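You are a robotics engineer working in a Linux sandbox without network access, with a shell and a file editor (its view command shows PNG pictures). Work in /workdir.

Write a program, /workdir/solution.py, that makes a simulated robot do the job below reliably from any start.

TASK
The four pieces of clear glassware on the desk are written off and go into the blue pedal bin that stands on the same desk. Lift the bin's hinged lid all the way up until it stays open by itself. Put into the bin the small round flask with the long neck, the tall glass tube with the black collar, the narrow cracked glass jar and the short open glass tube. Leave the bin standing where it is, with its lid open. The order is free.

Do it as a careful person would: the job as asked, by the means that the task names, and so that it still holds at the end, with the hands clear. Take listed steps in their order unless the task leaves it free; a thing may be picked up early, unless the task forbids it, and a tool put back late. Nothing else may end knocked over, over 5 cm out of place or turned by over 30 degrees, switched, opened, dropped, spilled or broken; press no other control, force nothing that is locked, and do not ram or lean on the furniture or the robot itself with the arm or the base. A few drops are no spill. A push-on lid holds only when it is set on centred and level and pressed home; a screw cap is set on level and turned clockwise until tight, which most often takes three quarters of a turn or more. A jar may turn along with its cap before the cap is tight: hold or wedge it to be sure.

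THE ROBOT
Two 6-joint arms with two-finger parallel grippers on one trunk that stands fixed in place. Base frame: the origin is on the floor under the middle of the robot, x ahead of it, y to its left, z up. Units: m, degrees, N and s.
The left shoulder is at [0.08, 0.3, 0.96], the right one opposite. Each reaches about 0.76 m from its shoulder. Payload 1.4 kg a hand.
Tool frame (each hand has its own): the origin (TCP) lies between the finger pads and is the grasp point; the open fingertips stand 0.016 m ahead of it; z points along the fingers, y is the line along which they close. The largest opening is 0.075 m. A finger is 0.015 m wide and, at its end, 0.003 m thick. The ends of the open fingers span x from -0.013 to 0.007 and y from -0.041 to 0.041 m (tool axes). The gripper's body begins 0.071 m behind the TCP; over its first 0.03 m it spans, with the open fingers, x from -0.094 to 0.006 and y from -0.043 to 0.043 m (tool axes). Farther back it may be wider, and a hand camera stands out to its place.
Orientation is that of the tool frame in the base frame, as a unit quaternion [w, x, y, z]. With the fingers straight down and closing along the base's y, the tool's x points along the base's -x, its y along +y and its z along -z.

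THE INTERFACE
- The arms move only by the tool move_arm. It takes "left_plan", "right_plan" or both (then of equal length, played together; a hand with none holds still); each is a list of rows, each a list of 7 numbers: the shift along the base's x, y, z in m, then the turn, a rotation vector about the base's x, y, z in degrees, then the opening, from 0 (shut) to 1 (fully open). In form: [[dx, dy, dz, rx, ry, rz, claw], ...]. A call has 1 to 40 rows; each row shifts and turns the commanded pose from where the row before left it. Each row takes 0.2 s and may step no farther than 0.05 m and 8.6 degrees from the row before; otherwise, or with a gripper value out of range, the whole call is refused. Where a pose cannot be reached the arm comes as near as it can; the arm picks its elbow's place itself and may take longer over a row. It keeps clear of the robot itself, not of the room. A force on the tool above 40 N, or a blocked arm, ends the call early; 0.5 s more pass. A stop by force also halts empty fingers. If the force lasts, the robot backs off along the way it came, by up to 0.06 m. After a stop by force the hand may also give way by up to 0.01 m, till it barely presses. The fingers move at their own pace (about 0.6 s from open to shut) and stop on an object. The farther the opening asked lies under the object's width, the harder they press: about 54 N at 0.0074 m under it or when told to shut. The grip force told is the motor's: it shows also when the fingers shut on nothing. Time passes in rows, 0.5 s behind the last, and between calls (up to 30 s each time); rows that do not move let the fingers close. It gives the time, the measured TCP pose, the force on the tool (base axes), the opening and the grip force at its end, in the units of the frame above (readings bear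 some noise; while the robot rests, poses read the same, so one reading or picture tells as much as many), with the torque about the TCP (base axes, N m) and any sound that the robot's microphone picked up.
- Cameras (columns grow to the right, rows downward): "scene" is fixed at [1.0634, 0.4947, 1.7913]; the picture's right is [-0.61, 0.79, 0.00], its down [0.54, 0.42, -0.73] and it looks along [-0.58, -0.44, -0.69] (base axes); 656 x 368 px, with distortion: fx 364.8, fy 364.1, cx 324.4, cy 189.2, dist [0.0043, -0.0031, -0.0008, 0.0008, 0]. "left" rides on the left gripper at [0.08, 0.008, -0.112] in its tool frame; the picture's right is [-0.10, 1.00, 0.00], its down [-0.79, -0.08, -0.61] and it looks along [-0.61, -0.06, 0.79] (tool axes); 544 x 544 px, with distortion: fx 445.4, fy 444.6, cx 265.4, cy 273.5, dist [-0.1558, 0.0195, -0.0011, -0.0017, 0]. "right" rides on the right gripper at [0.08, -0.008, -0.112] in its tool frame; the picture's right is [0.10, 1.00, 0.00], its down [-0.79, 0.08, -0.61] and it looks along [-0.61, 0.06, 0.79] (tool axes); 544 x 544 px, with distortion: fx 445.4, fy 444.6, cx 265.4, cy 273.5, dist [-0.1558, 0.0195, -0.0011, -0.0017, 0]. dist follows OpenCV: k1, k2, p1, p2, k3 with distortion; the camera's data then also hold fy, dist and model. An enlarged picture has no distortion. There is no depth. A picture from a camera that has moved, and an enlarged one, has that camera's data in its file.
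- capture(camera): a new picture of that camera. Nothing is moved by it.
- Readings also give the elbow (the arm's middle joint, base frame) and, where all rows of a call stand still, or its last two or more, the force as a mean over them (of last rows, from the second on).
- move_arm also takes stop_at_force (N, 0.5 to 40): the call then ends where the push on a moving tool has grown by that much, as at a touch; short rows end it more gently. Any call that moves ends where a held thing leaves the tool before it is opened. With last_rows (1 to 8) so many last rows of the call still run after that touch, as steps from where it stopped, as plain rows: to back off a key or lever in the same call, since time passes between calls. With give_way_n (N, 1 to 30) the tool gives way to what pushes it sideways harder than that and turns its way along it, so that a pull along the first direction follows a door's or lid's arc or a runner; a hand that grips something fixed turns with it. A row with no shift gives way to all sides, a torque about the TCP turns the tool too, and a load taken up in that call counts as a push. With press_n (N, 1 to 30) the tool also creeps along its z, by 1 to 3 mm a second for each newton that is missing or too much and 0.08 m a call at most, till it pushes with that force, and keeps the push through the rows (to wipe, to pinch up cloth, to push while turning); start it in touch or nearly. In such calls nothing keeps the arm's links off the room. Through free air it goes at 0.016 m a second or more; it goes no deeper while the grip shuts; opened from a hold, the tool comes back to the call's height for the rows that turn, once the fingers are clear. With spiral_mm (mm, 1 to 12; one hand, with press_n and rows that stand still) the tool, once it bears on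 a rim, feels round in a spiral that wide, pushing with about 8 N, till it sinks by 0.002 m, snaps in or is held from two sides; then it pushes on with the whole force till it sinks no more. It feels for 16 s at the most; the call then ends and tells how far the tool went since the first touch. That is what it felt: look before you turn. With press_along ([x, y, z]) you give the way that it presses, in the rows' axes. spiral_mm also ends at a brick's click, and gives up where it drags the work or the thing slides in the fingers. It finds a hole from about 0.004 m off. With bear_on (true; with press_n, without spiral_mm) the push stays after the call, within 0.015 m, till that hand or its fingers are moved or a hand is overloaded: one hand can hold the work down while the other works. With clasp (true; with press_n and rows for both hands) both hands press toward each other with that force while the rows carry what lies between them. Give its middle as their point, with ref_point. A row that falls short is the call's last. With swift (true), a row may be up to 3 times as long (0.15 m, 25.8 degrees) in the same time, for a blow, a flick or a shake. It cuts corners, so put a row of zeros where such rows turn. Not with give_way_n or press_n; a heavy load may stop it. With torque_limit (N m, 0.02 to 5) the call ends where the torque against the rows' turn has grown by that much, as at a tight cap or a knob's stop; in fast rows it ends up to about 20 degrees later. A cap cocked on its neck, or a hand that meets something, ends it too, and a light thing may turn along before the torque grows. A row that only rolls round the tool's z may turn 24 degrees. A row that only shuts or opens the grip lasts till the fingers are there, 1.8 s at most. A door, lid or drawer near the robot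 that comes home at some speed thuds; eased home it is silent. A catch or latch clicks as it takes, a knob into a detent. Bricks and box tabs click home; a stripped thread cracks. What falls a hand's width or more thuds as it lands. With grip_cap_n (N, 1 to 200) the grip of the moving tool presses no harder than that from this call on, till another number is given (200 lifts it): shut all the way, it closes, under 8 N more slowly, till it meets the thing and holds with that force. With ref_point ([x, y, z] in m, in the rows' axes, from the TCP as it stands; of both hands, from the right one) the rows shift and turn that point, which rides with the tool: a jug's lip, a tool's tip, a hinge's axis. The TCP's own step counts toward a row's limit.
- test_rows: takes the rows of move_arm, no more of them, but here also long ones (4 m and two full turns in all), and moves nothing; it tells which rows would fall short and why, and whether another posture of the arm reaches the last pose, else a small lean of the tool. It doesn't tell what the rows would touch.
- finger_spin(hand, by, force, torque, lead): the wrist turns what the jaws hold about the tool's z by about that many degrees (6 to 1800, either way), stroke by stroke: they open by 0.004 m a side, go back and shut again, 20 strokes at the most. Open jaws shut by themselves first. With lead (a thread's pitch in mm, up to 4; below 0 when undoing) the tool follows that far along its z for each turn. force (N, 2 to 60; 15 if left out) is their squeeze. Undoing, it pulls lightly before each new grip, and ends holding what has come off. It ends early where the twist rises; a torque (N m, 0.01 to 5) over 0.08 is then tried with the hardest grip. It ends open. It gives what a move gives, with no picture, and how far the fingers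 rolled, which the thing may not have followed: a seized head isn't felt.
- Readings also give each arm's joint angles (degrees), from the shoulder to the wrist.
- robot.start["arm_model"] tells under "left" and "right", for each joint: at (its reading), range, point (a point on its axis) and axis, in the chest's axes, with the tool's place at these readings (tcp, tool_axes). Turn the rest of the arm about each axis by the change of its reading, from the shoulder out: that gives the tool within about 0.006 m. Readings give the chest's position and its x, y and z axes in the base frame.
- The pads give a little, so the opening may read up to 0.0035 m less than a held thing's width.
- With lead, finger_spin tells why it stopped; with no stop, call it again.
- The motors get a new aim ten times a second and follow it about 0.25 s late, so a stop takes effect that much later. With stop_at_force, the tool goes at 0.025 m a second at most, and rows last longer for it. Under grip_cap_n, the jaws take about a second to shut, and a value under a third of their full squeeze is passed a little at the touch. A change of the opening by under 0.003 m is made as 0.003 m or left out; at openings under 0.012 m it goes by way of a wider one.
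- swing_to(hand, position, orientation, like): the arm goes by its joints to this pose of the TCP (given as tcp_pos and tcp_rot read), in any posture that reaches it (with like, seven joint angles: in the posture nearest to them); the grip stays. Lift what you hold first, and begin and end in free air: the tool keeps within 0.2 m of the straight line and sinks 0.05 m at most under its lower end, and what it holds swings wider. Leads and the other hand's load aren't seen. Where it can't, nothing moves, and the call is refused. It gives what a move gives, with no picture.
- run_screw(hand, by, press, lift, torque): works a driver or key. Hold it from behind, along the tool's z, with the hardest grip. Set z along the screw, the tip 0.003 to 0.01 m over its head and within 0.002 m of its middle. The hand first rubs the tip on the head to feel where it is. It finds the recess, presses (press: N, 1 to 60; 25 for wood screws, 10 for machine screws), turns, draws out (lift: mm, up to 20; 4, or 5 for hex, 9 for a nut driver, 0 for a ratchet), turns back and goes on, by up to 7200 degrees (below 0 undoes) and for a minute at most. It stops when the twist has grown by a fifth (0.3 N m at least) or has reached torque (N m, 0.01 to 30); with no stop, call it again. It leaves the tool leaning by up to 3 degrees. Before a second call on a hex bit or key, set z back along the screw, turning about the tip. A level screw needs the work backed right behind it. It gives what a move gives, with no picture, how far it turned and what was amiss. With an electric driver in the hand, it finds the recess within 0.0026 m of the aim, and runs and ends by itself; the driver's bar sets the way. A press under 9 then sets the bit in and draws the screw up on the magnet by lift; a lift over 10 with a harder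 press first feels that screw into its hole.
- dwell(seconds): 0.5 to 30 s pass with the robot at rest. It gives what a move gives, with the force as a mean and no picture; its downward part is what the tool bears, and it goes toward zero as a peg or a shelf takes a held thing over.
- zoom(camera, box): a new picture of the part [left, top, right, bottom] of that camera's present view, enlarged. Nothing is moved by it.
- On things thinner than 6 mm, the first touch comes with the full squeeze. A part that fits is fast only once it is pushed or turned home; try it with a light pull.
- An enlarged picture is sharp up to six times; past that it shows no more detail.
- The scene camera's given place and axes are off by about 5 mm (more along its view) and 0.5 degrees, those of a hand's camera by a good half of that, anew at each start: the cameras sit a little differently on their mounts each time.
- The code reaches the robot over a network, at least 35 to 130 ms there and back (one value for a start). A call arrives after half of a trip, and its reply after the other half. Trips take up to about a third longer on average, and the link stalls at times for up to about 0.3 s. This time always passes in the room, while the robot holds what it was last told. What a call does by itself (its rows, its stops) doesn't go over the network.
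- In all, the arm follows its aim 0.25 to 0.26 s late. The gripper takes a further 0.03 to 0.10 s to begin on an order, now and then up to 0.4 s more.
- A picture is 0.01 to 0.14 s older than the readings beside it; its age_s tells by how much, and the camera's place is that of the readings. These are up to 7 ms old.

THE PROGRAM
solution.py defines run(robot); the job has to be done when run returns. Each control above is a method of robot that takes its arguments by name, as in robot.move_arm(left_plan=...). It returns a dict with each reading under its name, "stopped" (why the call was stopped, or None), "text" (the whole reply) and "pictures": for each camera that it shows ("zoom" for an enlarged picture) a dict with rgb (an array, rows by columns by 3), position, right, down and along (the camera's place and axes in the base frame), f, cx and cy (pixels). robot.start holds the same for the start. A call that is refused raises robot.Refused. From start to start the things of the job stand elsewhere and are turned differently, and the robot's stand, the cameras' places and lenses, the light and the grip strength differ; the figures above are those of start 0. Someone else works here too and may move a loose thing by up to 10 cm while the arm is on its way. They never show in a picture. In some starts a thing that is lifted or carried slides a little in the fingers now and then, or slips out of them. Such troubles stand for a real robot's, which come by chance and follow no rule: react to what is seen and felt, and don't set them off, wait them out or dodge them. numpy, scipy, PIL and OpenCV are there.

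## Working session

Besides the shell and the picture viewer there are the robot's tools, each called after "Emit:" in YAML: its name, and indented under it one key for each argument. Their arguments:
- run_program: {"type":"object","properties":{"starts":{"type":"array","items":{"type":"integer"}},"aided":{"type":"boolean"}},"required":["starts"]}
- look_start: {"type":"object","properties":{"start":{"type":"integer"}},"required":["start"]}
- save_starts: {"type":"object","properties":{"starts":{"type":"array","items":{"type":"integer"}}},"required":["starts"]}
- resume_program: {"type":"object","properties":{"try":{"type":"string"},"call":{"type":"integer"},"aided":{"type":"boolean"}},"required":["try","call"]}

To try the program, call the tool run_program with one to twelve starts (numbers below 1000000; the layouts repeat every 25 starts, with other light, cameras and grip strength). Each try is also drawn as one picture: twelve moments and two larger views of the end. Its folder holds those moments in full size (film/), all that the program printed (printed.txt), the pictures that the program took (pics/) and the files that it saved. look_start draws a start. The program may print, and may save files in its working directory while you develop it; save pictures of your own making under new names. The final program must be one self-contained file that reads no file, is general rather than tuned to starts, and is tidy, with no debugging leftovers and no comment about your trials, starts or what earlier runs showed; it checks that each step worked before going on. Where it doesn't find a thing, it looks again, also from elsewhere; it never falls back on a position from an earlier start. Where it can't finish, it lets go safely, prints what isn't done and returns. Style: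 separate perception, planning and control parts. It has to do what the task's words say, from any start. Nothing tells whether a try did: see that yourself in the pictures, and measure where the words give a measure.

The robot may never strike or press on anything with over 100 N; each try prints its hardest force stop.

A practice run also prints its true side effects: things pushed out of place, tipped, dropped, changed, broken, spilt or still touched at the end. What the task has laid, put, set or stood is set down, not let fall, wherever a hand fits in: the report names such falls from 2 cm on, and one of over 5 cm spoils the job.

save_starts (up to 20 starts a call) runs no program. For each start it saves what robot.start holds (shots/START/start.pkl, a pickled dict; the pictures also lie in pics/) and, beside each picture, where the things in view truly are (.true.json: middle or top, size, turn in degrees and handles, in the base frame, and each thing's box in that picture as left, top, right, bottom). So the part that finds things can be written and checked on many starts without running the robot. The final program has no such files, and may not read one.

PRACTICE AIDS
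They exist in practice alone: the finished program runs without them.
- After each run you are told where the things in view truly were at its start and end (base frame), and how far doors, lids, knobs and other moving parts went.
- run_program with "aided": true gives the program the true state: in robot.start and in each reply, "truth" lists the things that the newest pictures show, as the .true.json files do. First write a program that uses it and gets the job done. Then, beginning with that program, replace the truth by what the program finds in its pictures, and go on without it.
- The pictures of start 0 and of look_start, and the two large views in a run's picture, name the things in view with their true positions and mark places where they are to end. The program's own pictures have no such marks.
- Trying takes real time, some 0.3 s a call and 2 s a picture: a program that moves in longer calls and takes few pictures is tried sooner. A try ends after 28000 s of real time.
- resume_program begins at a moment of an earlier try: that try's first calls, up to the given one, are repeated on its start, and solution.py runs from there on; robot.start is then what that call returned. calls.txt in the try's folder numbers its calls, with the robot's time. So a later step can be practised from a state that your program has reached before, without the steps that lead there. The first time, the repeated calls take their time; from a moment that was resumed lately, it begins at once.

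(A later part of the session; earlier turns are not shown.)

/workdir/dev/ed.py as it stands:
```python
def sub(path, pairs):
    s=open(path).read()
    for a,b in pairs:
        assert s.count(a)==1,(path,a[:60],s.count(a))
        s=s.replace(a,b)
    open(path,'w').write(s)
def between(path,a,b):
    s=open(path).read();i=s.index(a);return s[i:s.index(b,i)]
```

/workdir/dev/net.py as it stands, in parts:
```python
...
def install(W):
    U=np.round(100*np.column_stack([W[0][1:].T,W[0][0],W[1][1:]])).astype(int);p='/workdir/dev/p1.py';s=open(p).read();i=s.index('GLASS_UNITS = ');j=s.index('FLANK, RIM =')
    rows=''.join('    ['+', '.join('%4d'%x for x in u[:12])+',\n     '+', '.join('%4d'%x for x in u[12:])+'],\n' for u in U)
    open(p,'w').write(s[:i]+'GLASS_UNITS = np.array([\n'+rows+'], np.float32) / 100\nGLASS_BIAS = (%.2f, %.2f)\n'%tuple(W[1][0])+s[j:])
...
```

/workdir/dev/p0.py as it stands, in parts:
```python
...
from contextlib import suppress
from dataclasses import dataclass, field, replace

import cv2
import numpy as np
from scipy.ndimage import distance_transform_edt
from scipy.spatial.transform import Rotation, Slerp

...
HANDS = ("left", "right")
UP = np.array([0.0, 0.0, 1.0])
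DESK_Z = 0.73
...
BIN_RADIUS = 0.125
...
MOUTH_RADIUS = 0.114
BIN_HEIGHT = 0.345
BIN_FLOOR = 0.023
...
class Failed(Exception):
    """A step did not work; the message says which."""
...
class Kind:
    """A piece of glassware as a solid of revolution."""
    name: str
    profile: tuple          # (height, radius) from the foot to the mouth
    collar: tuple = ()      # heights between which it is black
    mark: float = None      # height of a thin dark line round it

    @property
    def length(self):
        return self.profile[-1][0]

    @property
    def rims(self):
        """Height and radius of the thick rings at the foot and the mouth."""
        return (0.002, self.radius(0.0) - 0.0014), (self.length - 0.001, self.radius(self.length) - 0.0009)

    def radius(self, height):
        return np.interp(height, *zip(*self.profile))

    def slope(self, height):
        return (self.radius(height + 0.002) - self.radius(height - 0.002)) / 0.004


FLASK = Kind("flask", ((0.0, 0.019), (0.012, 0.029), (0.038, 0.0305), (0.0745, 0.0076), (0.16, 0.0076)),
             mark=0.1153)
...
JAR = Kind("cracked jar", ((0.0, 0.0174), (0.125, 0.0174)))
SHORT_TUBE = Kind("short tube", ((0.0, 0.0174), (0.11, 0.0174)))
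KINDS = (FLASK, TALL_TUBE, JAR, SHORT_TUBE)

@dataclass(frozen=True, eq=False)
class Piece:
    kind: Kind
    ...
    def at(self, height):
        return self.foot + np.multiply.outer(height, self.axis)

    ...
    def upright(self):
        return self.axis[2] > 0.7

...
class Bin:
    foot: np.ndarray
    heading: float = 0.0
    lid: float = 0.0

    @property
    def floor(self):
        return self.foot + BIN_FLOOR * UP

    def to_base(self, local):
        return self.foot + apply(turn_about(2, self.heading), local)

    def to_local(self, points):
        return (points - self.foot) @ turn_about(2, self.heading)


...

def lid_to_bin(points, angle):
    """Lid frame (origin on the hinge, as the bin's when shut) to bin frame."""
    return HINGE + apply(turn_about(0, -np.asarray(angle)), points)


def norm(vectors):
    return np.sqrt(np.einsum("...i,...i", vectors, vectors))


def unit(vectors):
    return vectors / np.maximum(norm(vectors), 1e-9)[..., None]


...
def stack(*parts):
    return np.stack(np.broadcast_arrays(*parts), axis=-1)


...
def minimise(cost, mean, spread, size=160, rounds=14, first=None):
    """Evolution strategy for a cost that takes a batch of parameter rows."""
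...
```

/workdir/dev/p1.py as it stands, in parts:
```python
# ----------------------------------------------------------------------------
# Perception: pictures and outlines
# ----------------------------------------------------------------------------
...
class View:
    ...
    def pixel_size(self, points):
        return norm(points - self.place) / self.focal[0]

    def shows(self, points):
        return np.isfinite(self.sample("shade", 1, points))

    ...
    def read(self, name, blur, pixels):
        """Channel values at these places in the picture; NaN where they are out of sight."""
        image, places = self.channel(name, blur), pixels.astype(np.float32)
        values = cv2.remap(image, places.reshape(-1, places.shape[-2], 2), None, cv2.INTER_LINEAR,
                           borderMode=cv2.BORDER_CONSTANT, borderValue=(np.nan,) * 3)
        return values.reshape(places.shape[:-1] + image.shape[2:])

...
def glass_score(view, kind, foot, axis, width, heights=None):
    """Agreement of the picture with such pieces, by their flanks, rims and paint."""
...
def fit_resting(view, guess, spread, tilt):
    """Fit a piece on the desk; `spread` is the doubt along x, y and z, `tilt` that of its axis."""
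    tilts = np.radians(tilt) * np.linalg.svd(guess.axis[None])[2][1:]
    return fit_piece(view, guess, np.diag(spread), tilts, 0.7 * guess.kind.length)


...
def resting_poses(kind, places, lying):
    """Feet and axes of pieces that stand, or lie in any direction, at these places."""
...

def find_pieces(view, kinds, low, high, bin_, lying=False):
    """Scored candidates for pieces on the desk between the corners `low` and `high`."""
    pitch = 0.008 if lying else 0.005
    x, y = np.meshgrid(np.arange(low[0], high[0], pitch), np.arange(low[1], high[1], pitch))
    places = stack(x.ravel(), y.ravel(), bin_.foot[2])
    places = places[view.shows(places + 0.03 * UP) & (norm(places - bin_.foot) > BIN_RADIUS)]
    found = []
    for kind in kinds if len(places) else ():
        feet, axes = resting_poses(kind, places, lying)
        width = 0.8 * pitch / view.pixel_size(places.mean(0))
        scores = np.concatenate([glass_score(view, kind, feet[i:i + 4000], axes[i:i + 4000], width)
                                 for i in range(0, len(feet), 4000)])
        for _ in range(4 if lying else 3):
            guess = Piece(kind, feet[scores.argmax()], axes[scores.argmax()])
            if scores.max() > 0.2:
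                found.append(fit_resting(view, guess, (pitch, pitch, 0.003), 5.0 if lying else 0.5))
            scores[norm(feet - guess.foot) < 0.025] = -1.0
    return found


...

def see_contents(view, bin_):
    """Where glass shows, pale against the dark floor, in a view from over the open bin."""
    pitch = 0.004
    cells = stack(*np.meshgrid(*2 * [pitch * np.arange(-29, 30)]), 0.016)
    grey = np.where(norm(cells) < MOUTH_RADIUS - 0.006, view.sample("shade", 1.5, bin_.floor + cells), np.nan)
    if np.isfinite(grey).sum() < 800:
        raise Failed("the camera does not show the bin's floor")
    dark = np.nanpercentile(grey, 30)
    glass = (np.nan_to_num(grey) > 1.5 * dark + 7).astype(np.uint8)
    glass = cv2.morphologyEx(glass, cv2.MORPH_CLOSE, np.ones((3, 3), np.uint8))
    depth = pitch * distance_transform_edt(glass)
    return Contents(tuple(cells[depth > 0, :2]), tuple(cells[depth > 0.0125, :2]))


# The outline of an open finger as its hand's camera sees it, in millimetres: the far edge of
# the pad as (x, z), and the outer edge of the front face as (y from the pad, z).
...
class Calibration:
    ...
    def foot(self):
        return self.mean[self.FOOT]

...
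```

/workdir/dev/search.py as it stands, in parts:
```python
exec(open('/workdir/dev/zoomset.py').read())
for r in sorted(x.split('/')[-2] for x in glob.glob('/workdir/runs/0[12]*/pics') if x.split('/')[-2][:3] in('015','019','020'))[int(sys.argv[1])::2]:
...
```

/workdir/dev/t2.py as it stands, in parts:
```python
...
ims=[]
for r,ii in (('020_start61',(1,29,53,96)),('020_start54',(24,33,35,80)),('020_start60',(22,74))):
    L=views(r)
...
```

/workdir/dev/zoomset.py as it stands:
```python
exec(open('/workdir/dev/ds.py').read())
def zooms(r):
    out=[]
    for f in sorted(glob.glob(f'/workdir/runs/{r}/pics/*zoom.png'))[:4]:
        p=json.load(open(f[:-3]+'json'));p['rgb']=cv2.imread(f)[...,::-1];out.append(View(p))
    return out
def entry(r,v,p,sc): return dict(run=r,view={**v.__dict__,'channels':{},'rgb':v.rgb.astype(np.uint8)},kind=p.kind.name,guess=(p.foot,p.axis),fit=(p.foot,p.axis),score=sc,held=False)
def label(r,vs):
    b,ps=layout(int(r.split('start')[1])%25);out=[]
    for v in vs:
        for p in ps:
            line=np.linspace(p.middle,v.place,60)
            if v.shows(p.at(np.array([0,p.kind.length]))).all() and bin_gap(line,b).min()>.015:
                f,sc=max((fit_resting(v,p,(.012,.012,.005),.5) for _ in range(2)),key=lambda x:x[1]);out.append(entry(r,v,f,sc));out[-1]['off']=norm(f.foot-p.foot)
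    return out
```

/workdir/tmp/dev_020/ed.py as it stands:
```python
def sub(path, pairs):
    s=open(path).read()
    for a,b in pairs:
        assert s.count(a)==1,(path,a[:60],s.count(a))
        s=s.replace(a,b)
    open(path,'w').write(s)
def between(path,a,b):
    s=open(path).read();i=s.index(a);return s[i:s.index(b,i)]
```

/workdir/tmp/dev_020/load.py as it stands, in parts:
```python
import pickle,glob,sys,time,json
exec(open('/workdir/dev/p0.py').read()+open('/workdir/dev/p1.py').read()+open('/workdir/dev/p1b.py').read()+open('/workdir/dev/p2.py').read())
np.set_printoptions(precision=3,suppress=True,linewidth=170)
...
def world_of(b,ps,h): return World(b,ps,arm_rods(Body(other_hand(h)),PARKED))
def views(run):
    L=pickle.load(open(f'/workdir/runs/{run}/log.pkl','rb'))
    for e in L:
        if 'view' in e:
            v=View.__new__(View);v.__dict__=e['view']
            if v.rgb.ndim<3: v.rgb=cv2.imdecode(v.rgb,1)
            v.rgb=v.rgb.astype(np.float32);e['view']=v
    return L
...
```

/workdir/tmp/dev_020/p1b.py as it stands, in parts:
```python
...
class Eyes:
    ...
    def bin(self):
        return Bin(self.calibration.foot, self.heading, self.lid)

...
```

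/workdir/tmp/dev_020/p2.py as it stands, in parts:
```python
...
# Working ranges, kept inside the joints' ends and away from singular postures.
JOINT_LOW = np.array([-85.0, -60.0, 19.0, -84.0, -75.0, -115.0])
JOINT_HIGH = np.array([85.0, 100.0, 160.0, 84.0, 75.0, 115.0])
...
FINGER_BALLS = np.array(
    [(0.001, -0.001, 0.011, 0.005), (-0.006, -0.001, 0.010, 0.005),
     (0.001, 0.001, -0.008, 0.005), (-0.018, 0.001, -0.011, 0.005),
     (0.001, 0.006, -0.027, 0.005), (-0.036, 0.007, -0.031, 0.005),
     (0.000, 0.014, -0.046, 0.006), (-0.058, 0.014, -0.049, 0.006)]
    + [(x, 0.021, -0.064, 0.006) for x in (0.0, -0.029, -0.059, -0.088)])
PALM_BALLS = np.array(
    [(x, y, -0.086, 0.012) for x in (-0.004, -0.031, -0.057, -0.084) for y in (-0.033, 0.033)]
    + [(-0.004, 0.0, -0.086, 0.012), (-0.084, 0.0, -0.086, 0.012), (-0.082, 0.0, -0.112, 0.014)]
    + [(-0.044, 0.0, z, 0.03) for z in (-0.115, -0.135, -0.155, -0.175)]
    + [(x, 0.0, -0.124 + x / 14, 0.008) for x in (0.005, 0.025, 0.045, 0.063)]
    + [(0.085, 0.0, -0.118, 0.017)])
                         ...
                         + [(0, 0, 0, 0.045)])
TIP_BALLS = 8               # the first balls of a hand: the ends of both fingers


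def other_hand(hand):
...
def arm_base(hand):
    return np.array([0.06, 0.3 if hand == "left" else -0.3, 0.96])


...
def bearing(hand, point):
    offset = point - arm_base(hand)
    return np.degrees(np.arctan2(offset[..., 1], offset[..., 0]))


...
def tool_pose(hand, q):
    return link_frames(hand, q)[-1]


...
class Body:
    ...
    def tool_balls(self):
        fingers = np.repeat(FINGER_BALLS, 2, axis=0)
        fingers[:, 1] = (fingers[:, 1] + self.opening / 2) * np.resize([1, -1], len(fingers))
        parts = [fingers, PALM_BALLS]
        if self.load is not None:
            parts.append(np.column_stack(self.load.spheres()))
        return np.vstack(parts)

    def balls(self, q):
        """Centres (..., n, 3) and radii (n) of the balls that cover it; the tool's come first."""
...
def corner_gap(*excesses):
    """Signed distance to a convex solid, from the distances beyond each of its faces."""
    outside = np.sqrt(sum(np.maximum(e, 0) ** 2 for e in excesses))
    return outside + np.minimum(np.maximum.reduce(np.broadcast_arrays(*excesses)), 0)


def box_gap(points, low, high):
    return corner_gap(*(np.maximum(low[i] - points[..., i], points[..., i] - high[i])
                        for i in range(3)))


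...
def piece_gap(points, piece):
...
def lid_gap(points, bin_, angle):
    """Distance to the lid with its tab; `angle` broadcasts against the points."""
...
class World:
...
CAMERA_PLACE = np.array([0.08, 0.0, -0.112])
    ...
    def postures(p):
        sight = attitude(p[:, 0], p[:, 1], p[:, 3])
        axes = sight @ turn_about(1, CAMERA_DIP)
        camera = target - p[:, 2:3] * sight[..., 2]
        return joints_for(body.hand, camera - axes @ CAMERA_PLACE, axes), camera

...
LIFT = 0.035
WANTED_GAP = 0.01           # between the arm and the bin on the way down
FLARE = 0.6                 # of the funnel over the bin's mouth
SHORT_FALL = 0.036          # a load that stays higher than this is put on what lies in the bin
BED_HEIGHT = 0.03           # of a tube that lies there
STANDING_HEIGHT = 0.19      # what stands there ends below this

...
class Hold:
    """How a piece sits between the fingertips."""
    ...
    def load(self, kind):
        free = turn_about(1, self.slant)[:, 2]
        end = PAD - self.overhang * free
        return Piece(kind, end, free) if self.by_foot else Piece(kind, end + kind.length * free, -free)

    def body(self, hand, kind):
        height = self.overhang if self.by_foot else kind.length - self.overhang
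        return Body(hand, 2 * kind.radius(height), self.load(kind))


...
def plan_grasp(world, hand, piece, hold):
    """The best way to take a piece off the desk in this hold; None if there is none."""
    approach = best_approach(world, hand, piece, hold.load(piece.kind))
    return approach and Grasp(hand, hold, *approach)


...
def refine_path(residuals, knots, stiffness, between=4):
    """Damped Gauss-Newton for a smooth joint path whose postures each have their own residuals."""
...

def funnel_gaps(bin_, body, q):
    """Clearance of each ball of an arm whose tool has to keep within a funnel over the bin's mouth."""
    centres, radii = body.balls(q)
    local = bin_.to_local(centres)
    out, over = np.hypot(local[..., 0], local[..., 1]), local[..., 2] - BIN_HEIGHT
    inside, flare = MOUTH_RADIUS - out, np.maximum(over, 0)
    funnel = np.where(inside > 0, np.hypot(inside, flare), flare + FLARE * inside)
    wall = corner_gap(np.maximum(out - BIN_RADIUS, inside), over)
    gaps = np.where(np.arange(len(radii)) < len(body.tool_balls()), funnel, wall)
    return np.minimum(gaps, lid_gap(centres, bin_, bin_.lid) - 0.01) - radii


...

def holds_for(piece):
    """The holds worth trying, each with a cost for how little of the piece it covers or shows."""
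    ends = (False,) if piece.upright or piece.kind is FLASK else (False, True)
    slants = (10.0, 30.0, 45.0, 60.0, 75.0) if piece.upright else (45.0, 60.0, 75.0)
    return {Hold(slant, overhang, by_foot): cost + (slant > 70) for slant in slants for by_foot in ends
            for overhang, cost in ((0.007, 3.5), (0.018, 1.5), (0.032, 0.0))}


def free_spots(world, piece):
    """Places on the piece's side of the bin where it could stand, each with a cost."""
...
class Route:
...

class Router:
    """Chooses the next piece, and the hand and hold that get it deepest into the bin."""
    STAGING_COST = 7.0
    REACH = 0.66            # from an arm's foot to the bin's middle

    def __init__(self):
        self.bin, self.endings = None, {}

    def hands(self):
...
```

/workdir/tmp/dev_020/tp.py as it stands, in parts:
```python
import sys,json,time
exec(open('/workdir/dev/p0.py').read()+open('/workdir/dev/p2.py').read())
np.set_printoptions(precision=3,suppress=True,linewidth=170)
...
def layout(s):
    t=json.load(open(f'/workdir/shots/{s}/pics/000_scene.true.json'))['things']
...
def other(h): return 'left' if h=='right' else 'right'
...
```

View /workdir/tmp/a.png

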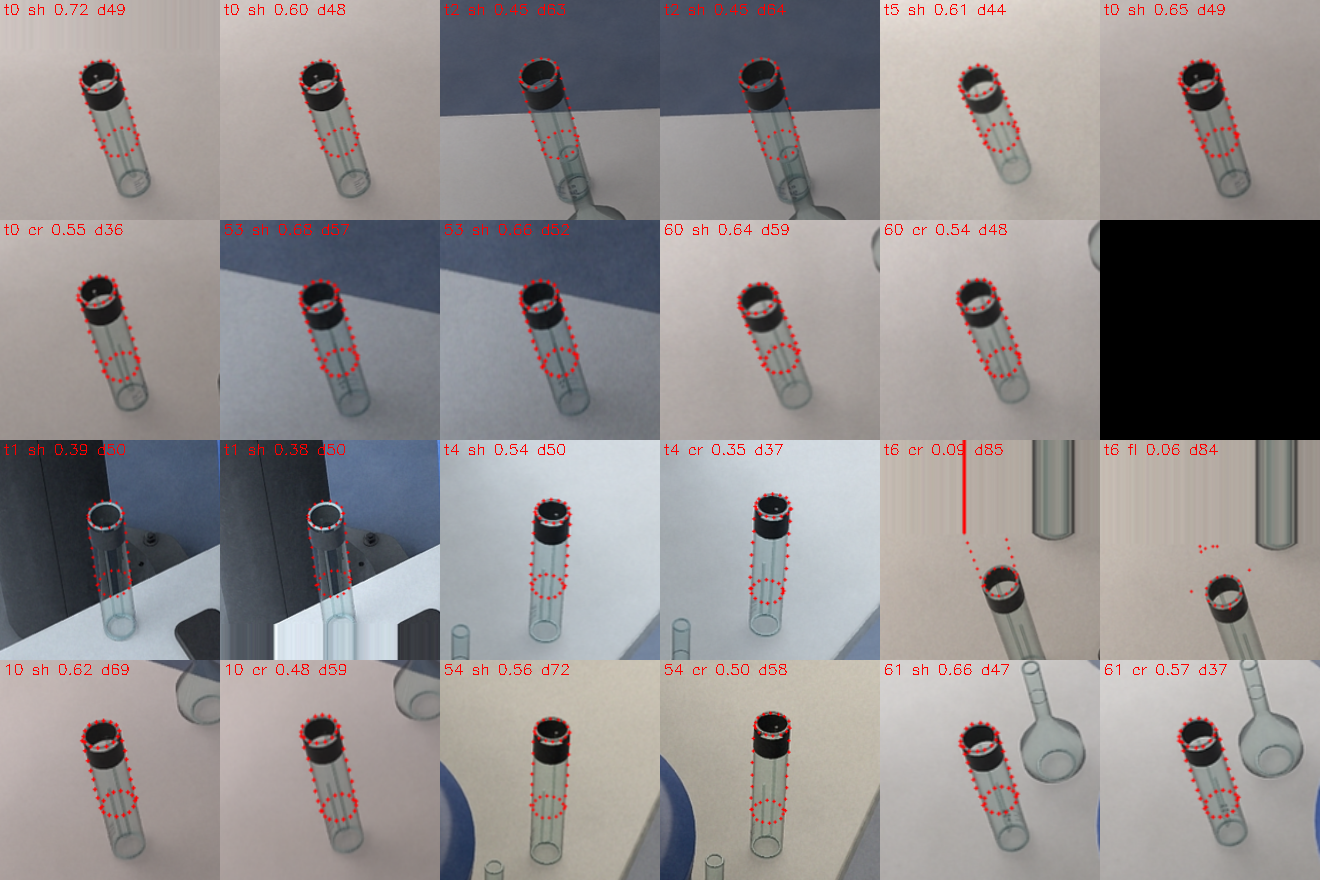

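```bash
cd /workdir && cat > dev/e.py <<'E'
exec(open('/workdir/dev/ed.py').read())
P='/workdir/dev/p1.py'
sub(P,[(between(P,'def find_pieces(','# ----------------------------------------------------------------------------\n# Perception: the bin'),
'''def find_pieces(view, kinds, allowed, middle, reach, lying):
    """Scored candidates for pieces that rest at the `allowed` places within `reach` (x, y) of `middle`."""
    pitch = 0.008 if lying else 0.005
    places = middle + stack(*np.meshgrid(*(np.arange(-r, r, pitch) for r in reach)), 0.0).reshape(-1, 3)
    places = places[view.shows(places + 0.03 * UP) & allowed(places)]
    found = []
    for kind in kinds if len(places) else ():
        feet, axes = resting_poses(kind, places, lying)
        width = 0.8 * pitch / view.pixel_size(places.mean(0))
        scores = np.concatenate([glass_score(view, kind, feet[i:i + 4000], axes[i:i + 4000], width)
                                 for i in range(0, len(feet), 4000)])
        for _ in range(4 if lying else 3):
            guess = Piece(kind, feet[scores.argmax()], axes[scores.argmax()])
            if scores.max() > 0.15:
                found.append(fit_resting(view, guess, (pitch, pitch, 0.003), 5.0 if lying else 0.8))
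            scores[norm(feet - guess.foot) < 0.025] = -1.0
    return found


def same_thing(eye, piece, other):
    """Whether two pieces overlap, or have ends on one line of sight."""
    ends, other_ends = (p.at(np.array([0.0, p.kind.length])) - eye for p in (piece, other))
    off_line = norm(np.cross(ends[:, None], unit(other_ends)))
    return norm(piece.middle - other.middle) < 0.03 or off_line.min() < 0.009


def distinct(eye, candidates, least):
    """The pieces, by kind, that together score most over `least`, each a different thing."""
    def choose(kinds):
        chosen = []
        for kind in kinds:
            free = [(piece, score) for piece, score in candidates if piece.kind is kind and score > least
                    and not any(same_thing(eye, piece, other) for other, _ in chosen)]
            chosen += sorted(free, key=lambda pair: -pair[1])[:1]
        return chosen

    best = max(map(choose, permutations(KINDS)), key=lambda chosen: sum(score - least for _, score in chosen))
    return {piece.kind: piece for piece, _ in best}


'''),
(between(P,'def see_contents(','# The outline of an open finger'),'')])
sub('/workdir/dev/p0.py',[("from dataclasses import dataclass, field, replace\n","from dataclasses import dataclass, field, replace\nfrom itertools import permutations\n"),("from scipy.ndimage import distance_transform_edt\n",""),
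(between('/workdir/dev/p0.py','@dataclass(frozen=True, eq=False)\nclass Contents','def lid_to_bin'),''),
("    lid: float = 0.0\n","    lid: float = 0.0\n    contents: tuple = ()    # the pieces in it\n")])
E
python3 dev/e.py; cat > dev/t.py <<'E'
exec(open('/workdir/dev/zoomset.py').read())
K={k.name:k for k in KINDS}
for i in (0,1):
  for r,c in pickle.load(open(f'tmp/S{i}.pkl','rb')).items():
    b,ps=layout(int(r.split('start')[1])%25);eye=zooms(r)[0].place
    c=[(Piece(K[n],f),s) for n,f,s in c];d=distinct(eye,c,.5)
    t={p.kind:p for p in ps}
    M=[[max([s for p,s in c if p.kind is k and norm(p.foot-t[k2].foot)<.03],default=0) for k in (JAR,SHORT_TUBE)] for k2 in (JAR,SHORT_TUBE)]
    print(r,[int(1e3*norm(d[k].foot-t[k].foot)) if k in d else None for k in KINDS],np.round(M,2).tolist())
# hand views
for r in ('020_start61','020_start54','020_start60','020_start53'):
    n=0
    for e in views(r):
        if e['tag']=='fit' and e['guess'][0] in (JAR.name,SHORT_TUBE.name) and norm(e['view'].place-e['guess'][1])>.28 and abs(e['guess'][1][2]-.73)<.01:
            g=Piece(K[e['guess'][0]],*e['guess'][1:])
            print(r,g.kind.name,['%.2f'%fit_resting(e['view'],replace(g,kind=k),(.01,.01,.003),1.2)[1] for k in (JAR,SHORT_TUBE)])
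E
OPENBLAS_NUM_THREADS=1 python3 dev/t.py
```

```text
015_start0 [2, 2, 2, 3] [[1.01, 0.84], [0.54, 0.97]]
015_start2 [10, 10, 13, 10] [[1.08, 0.69], [0.5, 0.97]]
015_start5 [None, 2, 1, 2] [[1.01, 0.67], [0.69, 0.73]]
019_start0 [1, 2, 3, 4] [[1.08, 0.61], [0.55, 0.98]]
020_start53 [3, 3, 4, 4] [[1.04, 0.69], [0.68, 1.1]]
020_start60 [15, 13, 10, 9] [[0.97, 0.61], [0.5, 0.56]]
015_start1 [8, 4, 5, 7] [[1.09, 0.76], [1.19, 1.19]]
015_start4 [12, 12, 11, 12] [[0.87, 0.5], [0.63, 1.08]]
015_start6 [8, 8, 9, 10] [[0.91, 0.53], [0.94, 0.98]]
019_start10 [22, 20, 21, 19] [[1.14, 0.75], [0.61, 1.09]]
020_start54 [8, 9, 5, 5] [[0.54, 0.19], [0.25, 0.61]]
020_start61 [11, 11, 11, 13] [[0.83, 0.46], [0.91, 0.92]]
020_start61 short tube ['0.67', '1.13']
020_start61 short tube ['0.67', '1.14']
020_start61 cracked jar ['0.91', '0.58']
020_start61 cracked jar ['1.12', '0.75']
020_start61 cracked jar ['1.15', '0.75']
020_start54 short tube ['0.59', '0.92']
020_start54 cracked jar ['1.08', '0.72']
020_start54 cracked jar ['0.61', '0.24']
020_start60 cracked jar ['1.03', '0.78']
020_start60 short tube ['0.52', '1.05']
020_start60 short tube ['0.62', '1.15']
020_start53 cracked jar ['1.20', '0.85']
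```

```bash
cd /workdir && cp dev/p2.py tmp/p2_020.py && cat > dev/e.py <<'E'
exec(open('/workdir/dev/ed.py').read())
P='/workdir/dev/p2.py'
sub(P,[("JOINT_LOW = np.array([-85.0, -60.0, 19.0,","JOINT_LOW = np.array([-85.0, -60.0, 23.0,"),
(between(P,'WANTED_GAP = 0.01 ','STANDING_HEIGHT ='),
'''LEAST_GAP, WANTED_GAP = 0.0035, 0.012       # between the arm and the bin on the way down
FLARE = 0.6                 # of the funnel over the bin's mouth
LONGEST_FALL = 0.04         # that is planned where the hand does not reach the bin's floor
'''),
("STANDING_HEIGHT = 0.19      # what stands there ends below this","STANDING_HEIGHT = 0.19      # what stands on that floor ends below this"),
(between(P,'def funnel_gaps(','def holds_for('),
'''def released(body):
    """The arm with its fingers just far enough apart to let go of its load."""
    return replace(body, opening=min(body.opening + 0.024, 0.045))


def funnel_gaps(bin_, body, q):
    """Clearance of each ball of an arm whose tool has to keep within a funnel over the bin's mouth."""
    centres, radii = body.balls(q)
    local = bin_.to_local(centres)
    out, over = np.hypot(local[..., 0], local[..., 1]), local[..., 2] - BIN_HEIGHT
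    inside, flare = MOUTH_RADIUS - out, np.maximum(over, 0)
    funnel = np.where(inside > 0, np.hypot(inside, flare), flare + FLARE * inside)
    wall = corner_gap(np.maximum(out - BIN_RADIUS, inside), over)
    pedal_lever = box_gap(local, (-0.012, -MOUTH_RADIUS, 0.0), (0.012, -0.06, BIN_FLOOR + 0.006))
    gaps = [np.where(np.arange(len(radii)) < len(body.tool_balls()), funnel, wall),
            lid_gap(centres, bin_, bin_.lid) - 0.01, pedal_lever]
    return np.minimum.reduce(gaps + [piece_gap(centres, piece) - 0.008 for piece in bin_.contents]) - radii


def load_axis(body, q):
    return tool_pose(body.hand, q)[1] @ body.load.axis


def lowest_point(body, q):
    """The middle of the load's lower end, and the height of its lowest point."""
    tcp, axes = tool_pose(body.hand, q)
    middle, axis, kind = tcp + axes @ body.load.middle, axes @ body.load.axis, body.load.kind
    end = middle - np.sign(axis[..., 2:]) * axis * kind.length / 2
    return end, end[..., 2] - kind.radius(0.0) * np.hypot(axis[..., 0], axis[..., 1])


def beyond(value, limit, softness):
    return np.logaddexp(0, (value - limit) / softness)


def hindrances(bin_, body, q):
    """Residuals that grow as an arm nears the bin, what is in it, or its joints' ends."""
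    gaps = funnel_gaps(bin_, body, q)
    squeeze = beyond(-gaps, -WANTED_GAP, 0.004) + 2 * beyond(-gaps, -LEAST_GAP, 0.0008)
    limits = np.maximum(JOINT_LOW + 1.5 - q, 0) + np.maximum(q - JOINT_HIGH + 1.5, 0)
    return np.concatenate([squeeze, 3 * limits, beyond(-q[..., 2:3], -28.0, 4.0)], -1)


@dataclass(frozen=True, eq=False)
class Landing:
    """The aim of a way down into the bin: its floor, or the mouth of a piece that stands there."""
    bin: Bin
    support: Piece = None

    @property
    def level(self):
        return (self.support.mouth if self.support else self.bin.floor)[2]

    def fall(self, body, q):
        return lowest_point(body, q)[1] - self.level

    def hindrances(self, body, q):
        contents = tuple(piece for piece in self.bin.contents if piece is not self.support)
        return hindrances(replace(self.bin, contents=contents), released(body), q)

    def misses(self, body, q):
        """Residuals for letting go in these postures."""
        kind, lean = body.load.kind, load_axis(body, q)[..., :2]
        if self.support:
            misses = [(lowest_point(body, q)[0] - self.support.mouth) / 0.001, lean / 0.01]
        else:
            fall, tipping = self.fall(body, q), norm(lean) * kind.length / 2 / kind.radius(0.0)
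            misses = [stack((fall + 0.004) / 0.008 + 1.5 * beyond(fall, LONGEST_FALL, 0.0025), 2 * tipping ** 2)]
        return np.concatenate([self.hindrances(body, q), *misses], -1)

    def endings(self, body):
        """Costs and postures for letting go, with the wrist rolled either way; the best comes first."""
        def cost(q):
            return np.square(self.misses(body, q)).sum(-1)

        found, roll = [], 105.0 if abs(body.load.axis[2]) > 0.8 else 50.0
        for side in (-1, 1):
            seed = [bearing(body.hand, self.bin.foot), 60, 37, 60, 0, side * roll]
            seed, _ = minimise(cost, seed, [4, 4, 6, 8, 18, 20], size=72, rounds=12, first=800)
            q = refine_path(lambda q: self.misses(body, q), seed[None], np.zeros(6))[0]
            found.append((cost(q), q))
        return sorted(found, key=lambda pair: pair[0])

    def way_to(self, body, last):
        """A path from over the mouth to the posture `last`, and its cost.

        The hand's camera stands out most, so the postures are spaced evenly by its height.
        """
        top, share = self.bin.foot[2] + BIN_HEIGHT + 0.035, np.linspace(0, 1, 45)
        site, bottom = lowest_point(body, last)

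        def camera_height(q):
            tcp, axes = tool_pose(body.hand, q)
            return (tcp + axes @ CAMERA_PLACE)[..., 2]

        def over_mouth(q):
            miss = (lowest_point(body, q)[1] - top) / 0.005
            return np.concatenate([self.hindrances(body, q), miss[..., None], (q - seed) / 25], -1)

        def residuals(q):
            end, level = lowest_point(body, q)
            plumb = np.interp(level - bottom, [0.03, 0.07, 0.13, STANDING_HEIGHT], [150, 35, 25, 0])
            spacing = np.where(share > 0, (camera_height(q) - heights) / 0.006, (level - top) / 0.003)
            return np.concatenate([self.hindrances(body, q), plumb[..., None] * (end - site)[..., :2],
                                   spacing[..., None], 5 * (share[:, None] == 1) * (q - last)], -1)

        seed = np.array([bearing(body.hand, self.bin.foot), 25, 40, 65, 0, last[5]])
        first = refine_path(over_mouth, seed[None], np.zeros(6))[0]
        heights = np.interp(share ** 0.8, [0, 1], camera_height(np.array([first, last])))
        path = refine_path(residuals, np.linspace(first, last, 12), [0.4, 0.22, 0.16, 0.2, 0.2, 0.16])
        worst = np.square(self.hindrances(body, np.linspace(path[:-1], path[1:], 3))).sum(-1).max()
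        return worst + np.square(self.misses(body, path[-1])).sum(), path

    def descent(self, body):
        return min((self.way_to(body, last) for _, last in self.endings(body)), key=lambda pair: pair[0])[1]


''')])
sub('/workdir/dev/p0.py',[("    @property\n    def upright(self):","    @property\n    def mouth(self):\n        return self.at(self.kind.length)\n\n    @property\n    def upright(self):")])
E
python3 dev/e.py; cat > dev/t.py <<'E'
exec(open('/workdir/dev/load.py').read())
def show(L,body):
    t=time.time();c,q=L.endings(body)[0];t=time.time()-t;g=funnel_gaps(L.bin,released(body),q);s=(lowest_point(body,q)[0]-L.bin.foot)*1e3
    return 'c%3.0f h%3.0f t%2.0f g%2.0f/%2.0f r%4.0f (%3.0f %3.0f)'%(c,L.fall(body,q)*1e3,np.degrees(np.arcsin(norm(load_axis(body,q)[:2]))),g[:53].min()*1e3,g[53:].min()*1e3,q[5],*s[:2]),t
for kind in (SHORT_TUBE,JAR):
  for xy in ((.59,.15),(.59,.1),(.59,.05),(.59,0),(.64,.05)):
    b=Bin(np.array([*xy,DESK_Z]),0,94);o=[show(Landing(b),Hold(sl).body('left',kind)) for sl in (10,30,45,60)]
    print(xy,' | '.join(x for x,_ in o))
print(o[0][1])
E
OPENBLAS_NUM_THREADS=1 python3 dev/t.py
```

```text
(0.59, 0.15) c 13 h 15 t14 g 8/ 9 r 114 ( 30 -10) | c 19 h 21 t10 g 7/ 8 r  60 ( 35 -45) | c 20 h 23 t11 g 7/ 8 r -56 ( 32  19) | c 29 h 29 t18 g 9/ 7 r -61 ( 12  28)
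(0.59, 0.1) c 22 h 21 t17 g 7/ 8 r 114 ( 36 -13) | c 30 h 29 t12 g 6/ 7 r -60 ( 60  18) | c 30 h 30 t11 g 6/ 7 r  51 ( 19 -36) | c 40 h 34 t19 g 7/ 6 r  54 ( -4 -28)
(0.59, 0.05) c 39 h 30 t22 g 6/ 7 r 114 ( 45 -17) | c 72 h 35 t30 g 5/ 6 r-104 ( 63 -21) | c 56 h 38 t13 g 5/ 5 r  56 ( 22 -42) | c 73 h 40 t20 g 5/ 4 r  52 (  2 -25)
(0.59, 0) c106 h 40 t27 g 4/ 4 r 114 ( 52 -35) | c224 h 46 t37 g 3/ 3 r 110 ( 68 -28) | c199 h 48 t14 g 3/ 3 r -53 ( 56  10) | c228 h 50 t18 g 3/ 3 r -48 ( 31  10)
(0.64, 0.05) c2123 h 74 t38 g-0/-5 r  95 ( 68 -70) | c985 h 70 t23 g 2/ 1 r  37 ( 46 -81) | c865 h 68 t14 g 3/ 1 r  36 ( 35 -59) | c879 h 68 t15 g 3/ 1 r -34 ( 41  11)
(0.59, 0.15) c  8 h  5 t14 g 8/11 r-114 ( 32 -12) | c  9 h 12 t 8 g 8/10 r -51 ( 60  24) | c 10 h 13 t 9 g 9/10 r -51 ( 36  21) | c 17 h 21 t15 g11/ 8 r -61 ( 12  35)
(0.59, 0.1) c 15 h 10 t17 g 8/10 r 114 ( 40 -12) | c 17 h 19 t10 g 7/ 8 r -50 ( 65  24) | c 16 h 20 t 9 g 7/ 8 r -50 ( 42  16) | c 24 h 26 t15 g 9/ 8 r  55 ( -7 -35)
(0.59, 0.05) c 31 h 18 t21 g 6/ 8 r 114 ( 50 -16) | c 31 h 28 t14 g 6/ 7 r  49 ( 29 -73) | c 28 h 29 t 9 g 6/ 7 r -47 ( 50  13) | c 35 h 32 t15 g 6/ 6 r -47 ( 23  26)
(0.59, 0) c 81 h 32 t28 g 5/ 5 r 114 ( 61 -43) | c154 h 39 t35 g 4/ 4 r 101 ( 75 -46) | c 59 h 38 t12 g 5/ 5 r  43 ( 25 -55) | c 69 h 40 t16 g 5/ 4 r -46 ( 32  14)
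(0.64, 0.05) c1928 h 65 t37 g-4/-4 r-104 ( 98 -12) | c585 h 57 t24 g 1/ 1 r -38 ( 95  12) | c415 h 56 t13 g 3/ 1 r  34 ( 40 -60) | c422 h 57 t13 g 3/ 2 r  30 ( 20 -39)
0.1296682357788086
```

```bash
cd /workdir && cat > dev/e.py <<'E'
exec(open('/workdir/dev/ed.py').read())
P='/workdir/dev/p2.py'
s=open(P).read();s=s[:s.index('class Router:')]+'''def delivering_hands(bin_):
    spans = {hand: norm((bin_.foot - arm_base(hand))[:2]) for hand in HANDS}
    return [hand for hand in HANDS if spans[hand] <= max(LONGEST_SPAN, min(spans.values()))]


def staged_routes(worlds, piece, grasps, hand, hold, cost):
    """The best route, if any, by a spot from which `hand` can take the piece in this hold."""
    spots = [(spot, extra + regrasp.cost) for spot, extra in free_spots(worlds[hand], piece)
             if (regrasp := plan_grasp(worlds[hand], hand, spot, hold))]
    for spot, extra in sorted(spots, key=lambda pair: pair[1])[:4]:
        for grasp in grasps:
            put = plan_grasp(worlds[grasp.hand], grasp.hand, spot, grasp.hold)
            if put and not grasp.hold.by_foot:
                return [Route(piece.kind, grasp, cost + extra + grasp.cost + put.cost, spot)]
    return []


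def plan_route(worlds, piece, landing):
    """The cheapest route for a piece, its cost counted from that of the best conceivable one."""
    kind, holds, endings = piece.kind, holds_for(piece), {}
    for hand in delivering_hands(landing.bin):
        for hold, hold_cost in holds.items():
            body = hold.body(hand, kind)
            cost, q = landing.endings(body)[0]
            if landing.allows(body, q):
                endings[hand, hold] = hold_cost + cost / 2
    endings = {key: cost - min(endings.values()) for key, cost in endings.items()}
    grasps = [plan_grasp(worlds[hand], hand, piece, hold) for hand in HANDS for hold in holds]
    grasps = sorted(filter(None, grasps), key=lambda grasp: grasp.cost + holds[grasp.hold])
    routes = [Route(kind, grasp, grasp.cost + endings[grasp.hand, grasp.hold])
              for grasp in grasps if (grasp.hand, grasp.hold) in endings]
    for (hand, hold), ending in sorted(endings.items(), key=lambda item: item[1]):
        if not hold.by_foot and all(ending + STAGING_COST < route.cost for route in routes):
            routes += staged_routes(worlds, piece, grasps, hand, hold, ending + STAGING_COST)
    return min(routes, key=lambda route: route.cost, default=None)


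def next_route(worlds):
    """The route to take next; None if no piece can be set down in the bin.

    The short pieces go first, to the sites where the hand gets deepest. One that would stay too
    high over the floor even there goes last, on to a piece that stands in the bin.
    """
    for landing in landings(worlds["left"].bin):
        routes = []
        for piece in sorted(worlds["left"].pieces, key=lambda piece: piece.kind.length):
            routes += filter(None, [plan_route(worlds, piece, landing)])
            if routes and routes[-1].cost < FAIR_COST:
                break
        if routes:
            return min(routes, key=lambda route: route.cost)
    return None
'''
open(P,'w').write(s)
sub(P,[("LONGEST_FALL = 0.04         # that is planned where the hand does not reach the bin's floor\n",
"""SHORT_FALL, LONGEST_FALL = 0.035, 0.047     # wanted and allowed where the hand does not reach the floor
DROOP = 0.005               # by which a stretched arm hangs lower than it is reckoned to
"""),
("# what stands on that floor ends below this","# what stands on the bin's floor ends below this\nLONGEST_SPAN = 0.66         # from an arm's foot to the middle of a bin that it serves\nSTAGING_COST, FAIR_COST = 7.0, 30.0"),
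("self.bin.floor)[2]\n","self.bin.floor)[2] + DROOP\n"),
("[(lowest_point(body, q)[0] - self.support.mouth) / 0.001, lean / 0.01]","[(lowest_point(body, q)[0] - self.support.mouth - DROOP * UP) / 0.001, lean / 0.01]"),
("(fall + 0.004) / 0.008 + 1.5 * beyond(fall, LONGEST_FALL, 0.0025)","(fall + 0.006) / 0.007 + 1.5 * beyond(fall, SHORT_FALL, 0.0025)"),
("    def endings(self, body):",'''    def allows(self, body, q):
        """Whether the load may be let go in this posture."""
        if self.support:
            return np.square(self.misses(body, q)).sum() < 40
        return self.fall(body, q) < LONGEST_FALL and self.hindrances(body, q).max() < 9

    def endings(self, body):'''),
('''key=lambda pair: pair[0])[1]


def holds_for''','''key=lambda pair: pair[0])[1]


def landings(bin_):
    """The bin's floor, and then the wide mouths that stand open in it, from the lowest."""
    supports = [piece for piece in bin_.contents if piece.upright and piece.kind is not FLASK
                and all(other.foot[2] < piece.middle[2] for other in bin_.contents)]
    return [Landing(bin_, support) for support in [None, *sorted(supports, key=lambda piece: piece.kind.length)]]


def plan_descent(bin_, body):
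    """The first landing that the load gets to, with the path down to it."""
    for landing in landings(bin_):
        path = landing.descent(body)
        if landing.allows(body, path[-1]):
            return landing, path
    raise Failed(f"the {body.load.kind.name} would stay too high over the bin's floor")


def holds_for'''),
("((0.007, 3.5), (0.018, 1.5), (0.032, 0.0))","((0.001, 16.0), (0.007, 4.0), (0.018, 1.5), (0.032, 0.0))")])
E
python3 dev/e.py; cat > dev/seq.py <<'E'
exec(open('/workdir/dev/load.py').read())
def show(L,body,path):
    q=path[-1];g=funnel_gaps(replace(L.bin,contents=()),released(body),np.linspace(path[:-1],path[1:],3).reshape(-1,6)).min(0);s=(lowest_point(body,q)[0]-L.bin.foot)*1e3
    cen,rad=released(body).balls(path);gp=min([(piece_gap(cen,p)-rad).min() for p in L.bin.contents if p is not L.support],default=.099)
    return '%sh%2.0f t%2.0f g%2.0f/%2.0f/%2.0f q2 %2.0f r%4.0f..%4.0f (%3.0f %3.0f)'%('ON ' if L.support else '',L.fall(body,q)*1e3,np.degrees(np.arcsin(norm(load_axis(body,q)[:2]))),g[:53].min()*1e3,g[53:].min()*1e3,gp*1e3,path[:,2].min(),path[0,5],q[5],*s[:2])
for s in map(int,sys.argv[1:]):
    b,ps=layout(s);b=replace(b,lid=94);ps={p.kind:p for p in ps};t0=time.time();out=[]
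    for _ in range(9):
        if not ps: break
        r=next_route({h:world_of(b,tuple(ps.values()),h) for h in HANDS})
        if r is None: out.append('   NONE');break
        tag='%s %s %2.0f/%2.0f c%2.0f '%(r.kind.name[:2],r.grasp.hand[0],r.grasp.hold.slant,r.grasp.hold.overhang*1e3,r.cost)
        if r.spot: ps[r.kind]=r.spot;out.append('   '+tag+'stage');continue
        body=r.grasp.hold.body(r.grasp.hand,r.kind)
        try: L,path=plan_descent(b,body)
        except Failed as e: out.append('   '+tag+str(e));break
        out.append('   '+tag+show(L,body,path));del ps[r.kind]
        b=replace(b,contents=b.contents+(Piece(r.kind,np.array([*lowest_point(body,path[-1])[0][:2],L.level-DROOP])),))
    print(s,b.foot[:2].round(2),'%.0fs'%(time.time()-t0));print('\n'.join(out),flush=True)
E
export OPENBLAS_NUM_THREADS=1; python3 dev/seq.py 0 1 3 4 10 > tmp/o0 & python3 dev/seq.py 2 5 8 13 19 > tmp/o1; wait; cat tmp/o0 tmp/o1
```

```text
0 [0.59 0.15] 30s
   sh l 10/ 7 c 1 h11 t14 g 8/10/99 q2 32 r-113..-114 ( 32  -7)
   cr l 45/ 7 c 1 h12 t 5 g 8/10/25 q2 32 r -53.. -52 ( 23  53)
   fl r 60/32 c 7 stage
   fl l 60/18 c 0 h 5 t10 g 9/12/28 q2 31 r  74..  67 (-45 -49)
   ta r 60/32 c 7 stage
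   ta l 45/18 c 0 h-2 t 5 g14/14/25 q2 33 r  65..  50 ( 44 -67)
1 [0.59 0.1 ] 22s
   sh l 30/ 7 c 5 h25 t13 g 6/ 8/99 q2 30 r  72..  61 ( 34 -54)
   cr l 10/ 7 c 0 h 7 t17 g 6/11/25 q2 29 r 114.. 114 ( 41   7)
   fl l 60/18 c 1 h 9 t 9 g 8/11/16 q2 32 r -53.. -56 (  5  67)
   ta l 60/18 c 0 h 4 t 8 g10/12/19 q2 31 r  54..  56 (-38 -56)
3 [0.59 0.  ] 45s
   sh l 60/32 c 7 stage
   sh l 10/ 7 c 0 h38 t28 g 2/ 4/99 q2 24 r-113..-114 ( 67 -15)
   cr l 45/ 7 c 0 h37 t12 g 4/ 7/22 q2 29 r  58..  45 ( 28 -55)
   fl r 45/ 7 c 0 h10 t 9 g 5/10/40 q2 25 r -46.. -39 ( 27  66)
   ta r 60/ 7 c 0 h12 t 5 g 6/10/15 q2 27 r -39.. -38 (-42  66)
4 [0.59 0.05] 47s
   sh l 45/ 7 c10 h36 t13 g 5/ 7/99 q2 30 r  73..  52 ( 24 -40)
   cr l 45/ 7 c 0 h26 t 9 g 5/ 8/26 q2 29 r -50.. -48 ( 52  14)
   fl l 60/ 7 c 2 h 7 t10 g 6/ 9/13 q2 29 r  43..  43 (-44 -55)
   ta r 30/32 c 7 stage
   ta l 60/ 7 c 0 h 4 t 5 g 8/11/18 q2 31 r -46.. -51 ( 23  66)
10 [0.64 0.05] 8s
   cr l 45/ 1 c 0 the cracked jar would stay too high over the bin's floor
2 [ 0.59 -0.25] 28s
   sh l 60/32 c11 stage
   sh r 30/ 7 c 2 h 8 t 8 g 7/ 9/99 q2 33 r -87.. -67 ( 35  43)
   cr r 45/18 c 1 h 9 t10 g 9/ 9/38 q2 33 r  67..  59 ( 27 -29)
   fl r 45/18 c 3 h-6 t 6 g 5/15/11 q2 25 r -60.. -68 (-31  67)
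   ta r 45/18 c 0 h 1 t 4 g11/12/23 q2 34 r -21.. -10 ( 80  -3)
5 [0.59 0.05] 55s
   sh l 45/ 7 c10 h36 t13 g 5/ 7/99 q2 29 r  71..  51 ( 25 -39)
   cr l 45/ 7 c 0 h26 t 9 g 5/ 8/27 q2 29 r -51.. -49 ( 51  16)
   fl r 45/32 c 7 stage
   fl l 60/ 7 c 0 h 8 t11 g 6/11/13 q2 28 r  40..  40 (-43 -55)
   ta r 60/32 c 7 stage
   ta l 60/ 7 c 0 h 4 t 5 g 8/11/17 q2 30 r -45.. -51 ( 22  68)
8 [ 0.59 -0.15] 22s
   sh l 60/32 c11 stage
   sh r 45/ 7 c 3 h19 t12 g 7/ 9/99 q2 33 r -72.. -51 ( 19  30)
   cr r 45/ 7 c 1 h 9 t 8 g 9/10/25 q2 33 r  67..  54 ( 34 -28)
   fl r 60/18 c 0 h 6 t 9 g 8/11/15 q2 31 r -56.. -67 (-45  54)
   ta r 45/18 c 0 h 3 t 4 g 8/12/23 q2 33 r -10..  -8 ( 77  11)
13 [0.64 0.05] 7s
   cr l 45/ 1 c 0 the cracked jar would stay too high over the bin's floor
19 [0.59 0.  ] 51s
   sh l 60/32 c 7 stage
   sh l 10/ 1 c 0 h35 t29 g 1/ 3/99 q2 24 r-113..-114 ( 75 -13)
   cr l 45/ 7 c 3 h37 t12 g 5/ 7/30 q2 29 r  58..  45 ( 27 -56)
   fl r 45/ 7 c 0 h10 t 9 g 5/10/37 q2 25 r -38.. -35 ( 30  64)
   ta r 60/ 7 c 0 h12 t 5 g 6/10/16 q2 27 r -39.. -37 (-39  65)
```

```bash
cd /workdir && cat > dev/e.py <<'E'
exec(open('/workdir/dev/ed.py').read())
P='/workdir/dev/p2.py'
sub(P,[("LEAST_GAP, WANTED_GAP = 0.0035, 0.012       # between the arm and the bin on the way down\n",
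"LEAST_GAP, WANTED_GAP = 0.0015, 0.012       # between the arm and the bin on the way down\nLEAST_PLAY = 0.009          # of the hand across the bin, in which it would jam\n"),
("both fingers\n","both fingers\nCAMERA_BALL = 2 * len(FINGER_BALLS) + len(PALM_BALLS) - 1\n"),
("    limits = np.maximum(JOINT_LOW + 1.5 - q, 0)","    play = gaps[..., CAMERA_BALL, None] + gaps[..., :CAMERA_BALL].min(-1, keepdims=True)\n    limits = np.maximum(JOINT_LOW + 1.5 - q, 0)"),
("    return np.concatenate([squeeze, 3 * limits, beyond(-q[..., 2:3], -28.0, 4.0)], -1)",
 "    stretch = beyond(-q[..., 2:3], -28.0, 4.0)\n    return np.concatenate([squeeze, 4 * beyond(-play, -LEAST_PLAY, 0.0012), 3 * limits, stretch], -1)"),
("2 * tipping ** 2","3 * tipping ** 2"),("5 * (share[:, None] == 1)","15 * (share[:, None] == 1)"),
])
E
python3 dev/e.py; sed -i "s|    return '%sh%2.0f t%2.0f g%2.0f/%2.0f/%2.0f q2|    G=funnel_gaps(L.bin,released(body),path);pl=(G[:,43]+G[:,:43].min(1)).min()\n    return 'play %2.0f '%(pl*1e3)+'%sh%2.0f t%2.0f g%2.0f/%2.0f/%2.0f q2|" dev/seq.py
export OPENBLAS_NUM_THREADS=1; python3 dev/seq.py 1 3 4 10 > tmp/o0 & python3 dev/seq.py 16 13 19 17 > tmp/o1; wait; cat tmp/o0 tmp/o1
```

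```text
1 [0.59 0.1 ] 25s
   sh l 30/ 7 c 3 play 12 h23 t11 g 4/ 6/99 q2 28 r -57.. -55 ( 58  19)
   cr l 30/ 7 c 0 play 14 h14 t 9 g 6/ 8/40 q2 29 r  60..  42 ( 37 -54)
   fl l 60/18 c 1 play 19 h 9 t 8 g 7/10/16 q2 31 r -58.. -61 (  5  66)
   ta l 45/18 c 0 play 15 h-0 t 5 g 6/13/16 q2 28 r  45..  56 (-37 -78)
3 [0.59 0.  ] 35s
   sh l 60/32 c 7 stage
   sh l 10/ 1 c 4 play  8 h32 t28 g 1/ 2/99 q2 24 r-114..-114 ( 71 -18)
   cr l 45/ 7 c 0 play 11 h33 t11 g 4/ 4/24 q2 28 r  69..  42 ( 23 -56)
   fl r 45/ 7 c 0 play 12 h 9 t 7 g 4/ 9/41 q2 26 r -42.. -32 ( 26  64)
   ta r 60/ 7 c 0 play 15 h10 t 5 g 4/10/14 q2 27 r -40.. -39 (-44  64)
4 [0.59 0.05] 34s
   sh l 45/ 7 c 4 play 11 h33 t11 g 4/ 4/99 q2 30 r -54.. -50 ( 44  11)
   cr l 45/ 7 c 0 play 12 h23 t 9 g 5/ 7/29 q2 30 r  69..  46 ( 19 -47)
   fl l 60/ 7 c 2 play 13 h 8 t 7 g 5/10/12 q2 28 r -46.. -52 ( 14  71)
   ta r 30/32 c 9 stage
   ta l 45/ 7 c 0 play 23 h 6 t 4 g 8/11/19 q2 26 r  12..   3 ( 78 -35)
10 [0.64 0.05] 47s
   cr l 45/ 1 c 0 play 10 h46 t12 g 2/ 2/99 q2 24 r  34..  32 ( 41 -60)
   fl r 30/32 c 8 stage
   fl l 60/ 7 c 0 play 17 h27 t 8 g 3/ 4/25 q2 24 r -24.. -24 ( 47  19)
   ta r 60/32 c 8 stage
   ta l 60/18 c 0 play 11 h35 t 5 g 3/ 2/11 q2 24 r -37.. -22 ( 46  78)
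   sh l 60/32 c 0 play 30 ON h 0 t 0 g13/10/54 q2 27 r  57..   8 ( 41 -60)
16 [ 0.59 -0.05] 48s
   sh l 45/32 c13 stage
   sh r 45/ 7 c 4 play 11 h33 t11 g 4/ 4/99 q2 30 r  71..  50 ( 45 -12)
   cr l 60/32 c 7 stage
   cr r 45/ 7 c 0 play 13 h23 t 9 g 6/ 6/31 q2 31 r -69.. -46 ( 18  48)
   fl r 60/18 c 0 play 15 h22 t 7 g 5/11/12 q2 32 r  48..  47 ( 21 -72)
   ta r 45/ 7 c 0 play 16 h 6 t 4 g 4/11/20 q2 29 r -13..  -9 ( 77  36)
13 [0.64 0.05] 46s
   cr l 45/ 1 c 0 play 10 h46 t12 g 2/ 2/99 q2 24 r  47..  31 ( 41 -60)
   fl r 30/32 c 8 stage
   fl l 60/ 7 c 0 play 17 h26 t 8 g 3/ 4/25 q2 24 r -25.. -25 ( 47  19)
   ta r 60/32 c 8 stage
   ta l 60/18 c 0 play 12 h31 t 3 g 4/ 3/15 q2 24 r  27..  23 (-12 -76)
   sh l 60/32 c 0 play 30 ON h 0 t 0 g13/10/22 q2 27 r  57..   8 ( 41 -60)
19 [0.59 0.  ] 27s
   sh l 60/32 c 7 stage
   sh l 10/ 7 c 0 play  8 h36 t28 g 2/ 2/99 q2 24 r-114..-114 ( 67 -18)
   cr l 45/ 7 c 0 play 11 h33 t11 g 4/ 4/25 q2 28 r  73..  44 ( 21 -58)
   fl r 45/ 7 c 0 play 12 h 9 t 7 g 4/10/41 q2 26 r -52.. -32 ( 25  65)
   ta r 60/ 7 c 0 play 16 h11 t 5 g 5/ 9/15 q2 27 r -41.. -39 (-44  65)
17 [0.64 0.05] 58s
   cr l 45/ 1 c 0 play 10 h46 t12 g 2/ 2/99 q2 24 r  58..  30 ( 41 -60)
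   fl r 30/32 c 8 stage
   fl l 60/ 7 c 0 play 16 h26 t 8 g 3/ 4/25 q2 24 r -25.. -25 ( 47  19)
   ta r 60/32 c 8 stage
   ta l 60/ 7 c 1 play 23 h37 t10 g 6/ 4/12 q2 26 r -19.. -18 ( 77 -33)
   sh l 60/32 c 0 play 29 ON h 0 t 0 g13/10/14 q2 28 r  59..   9 ( 39 -63)
```

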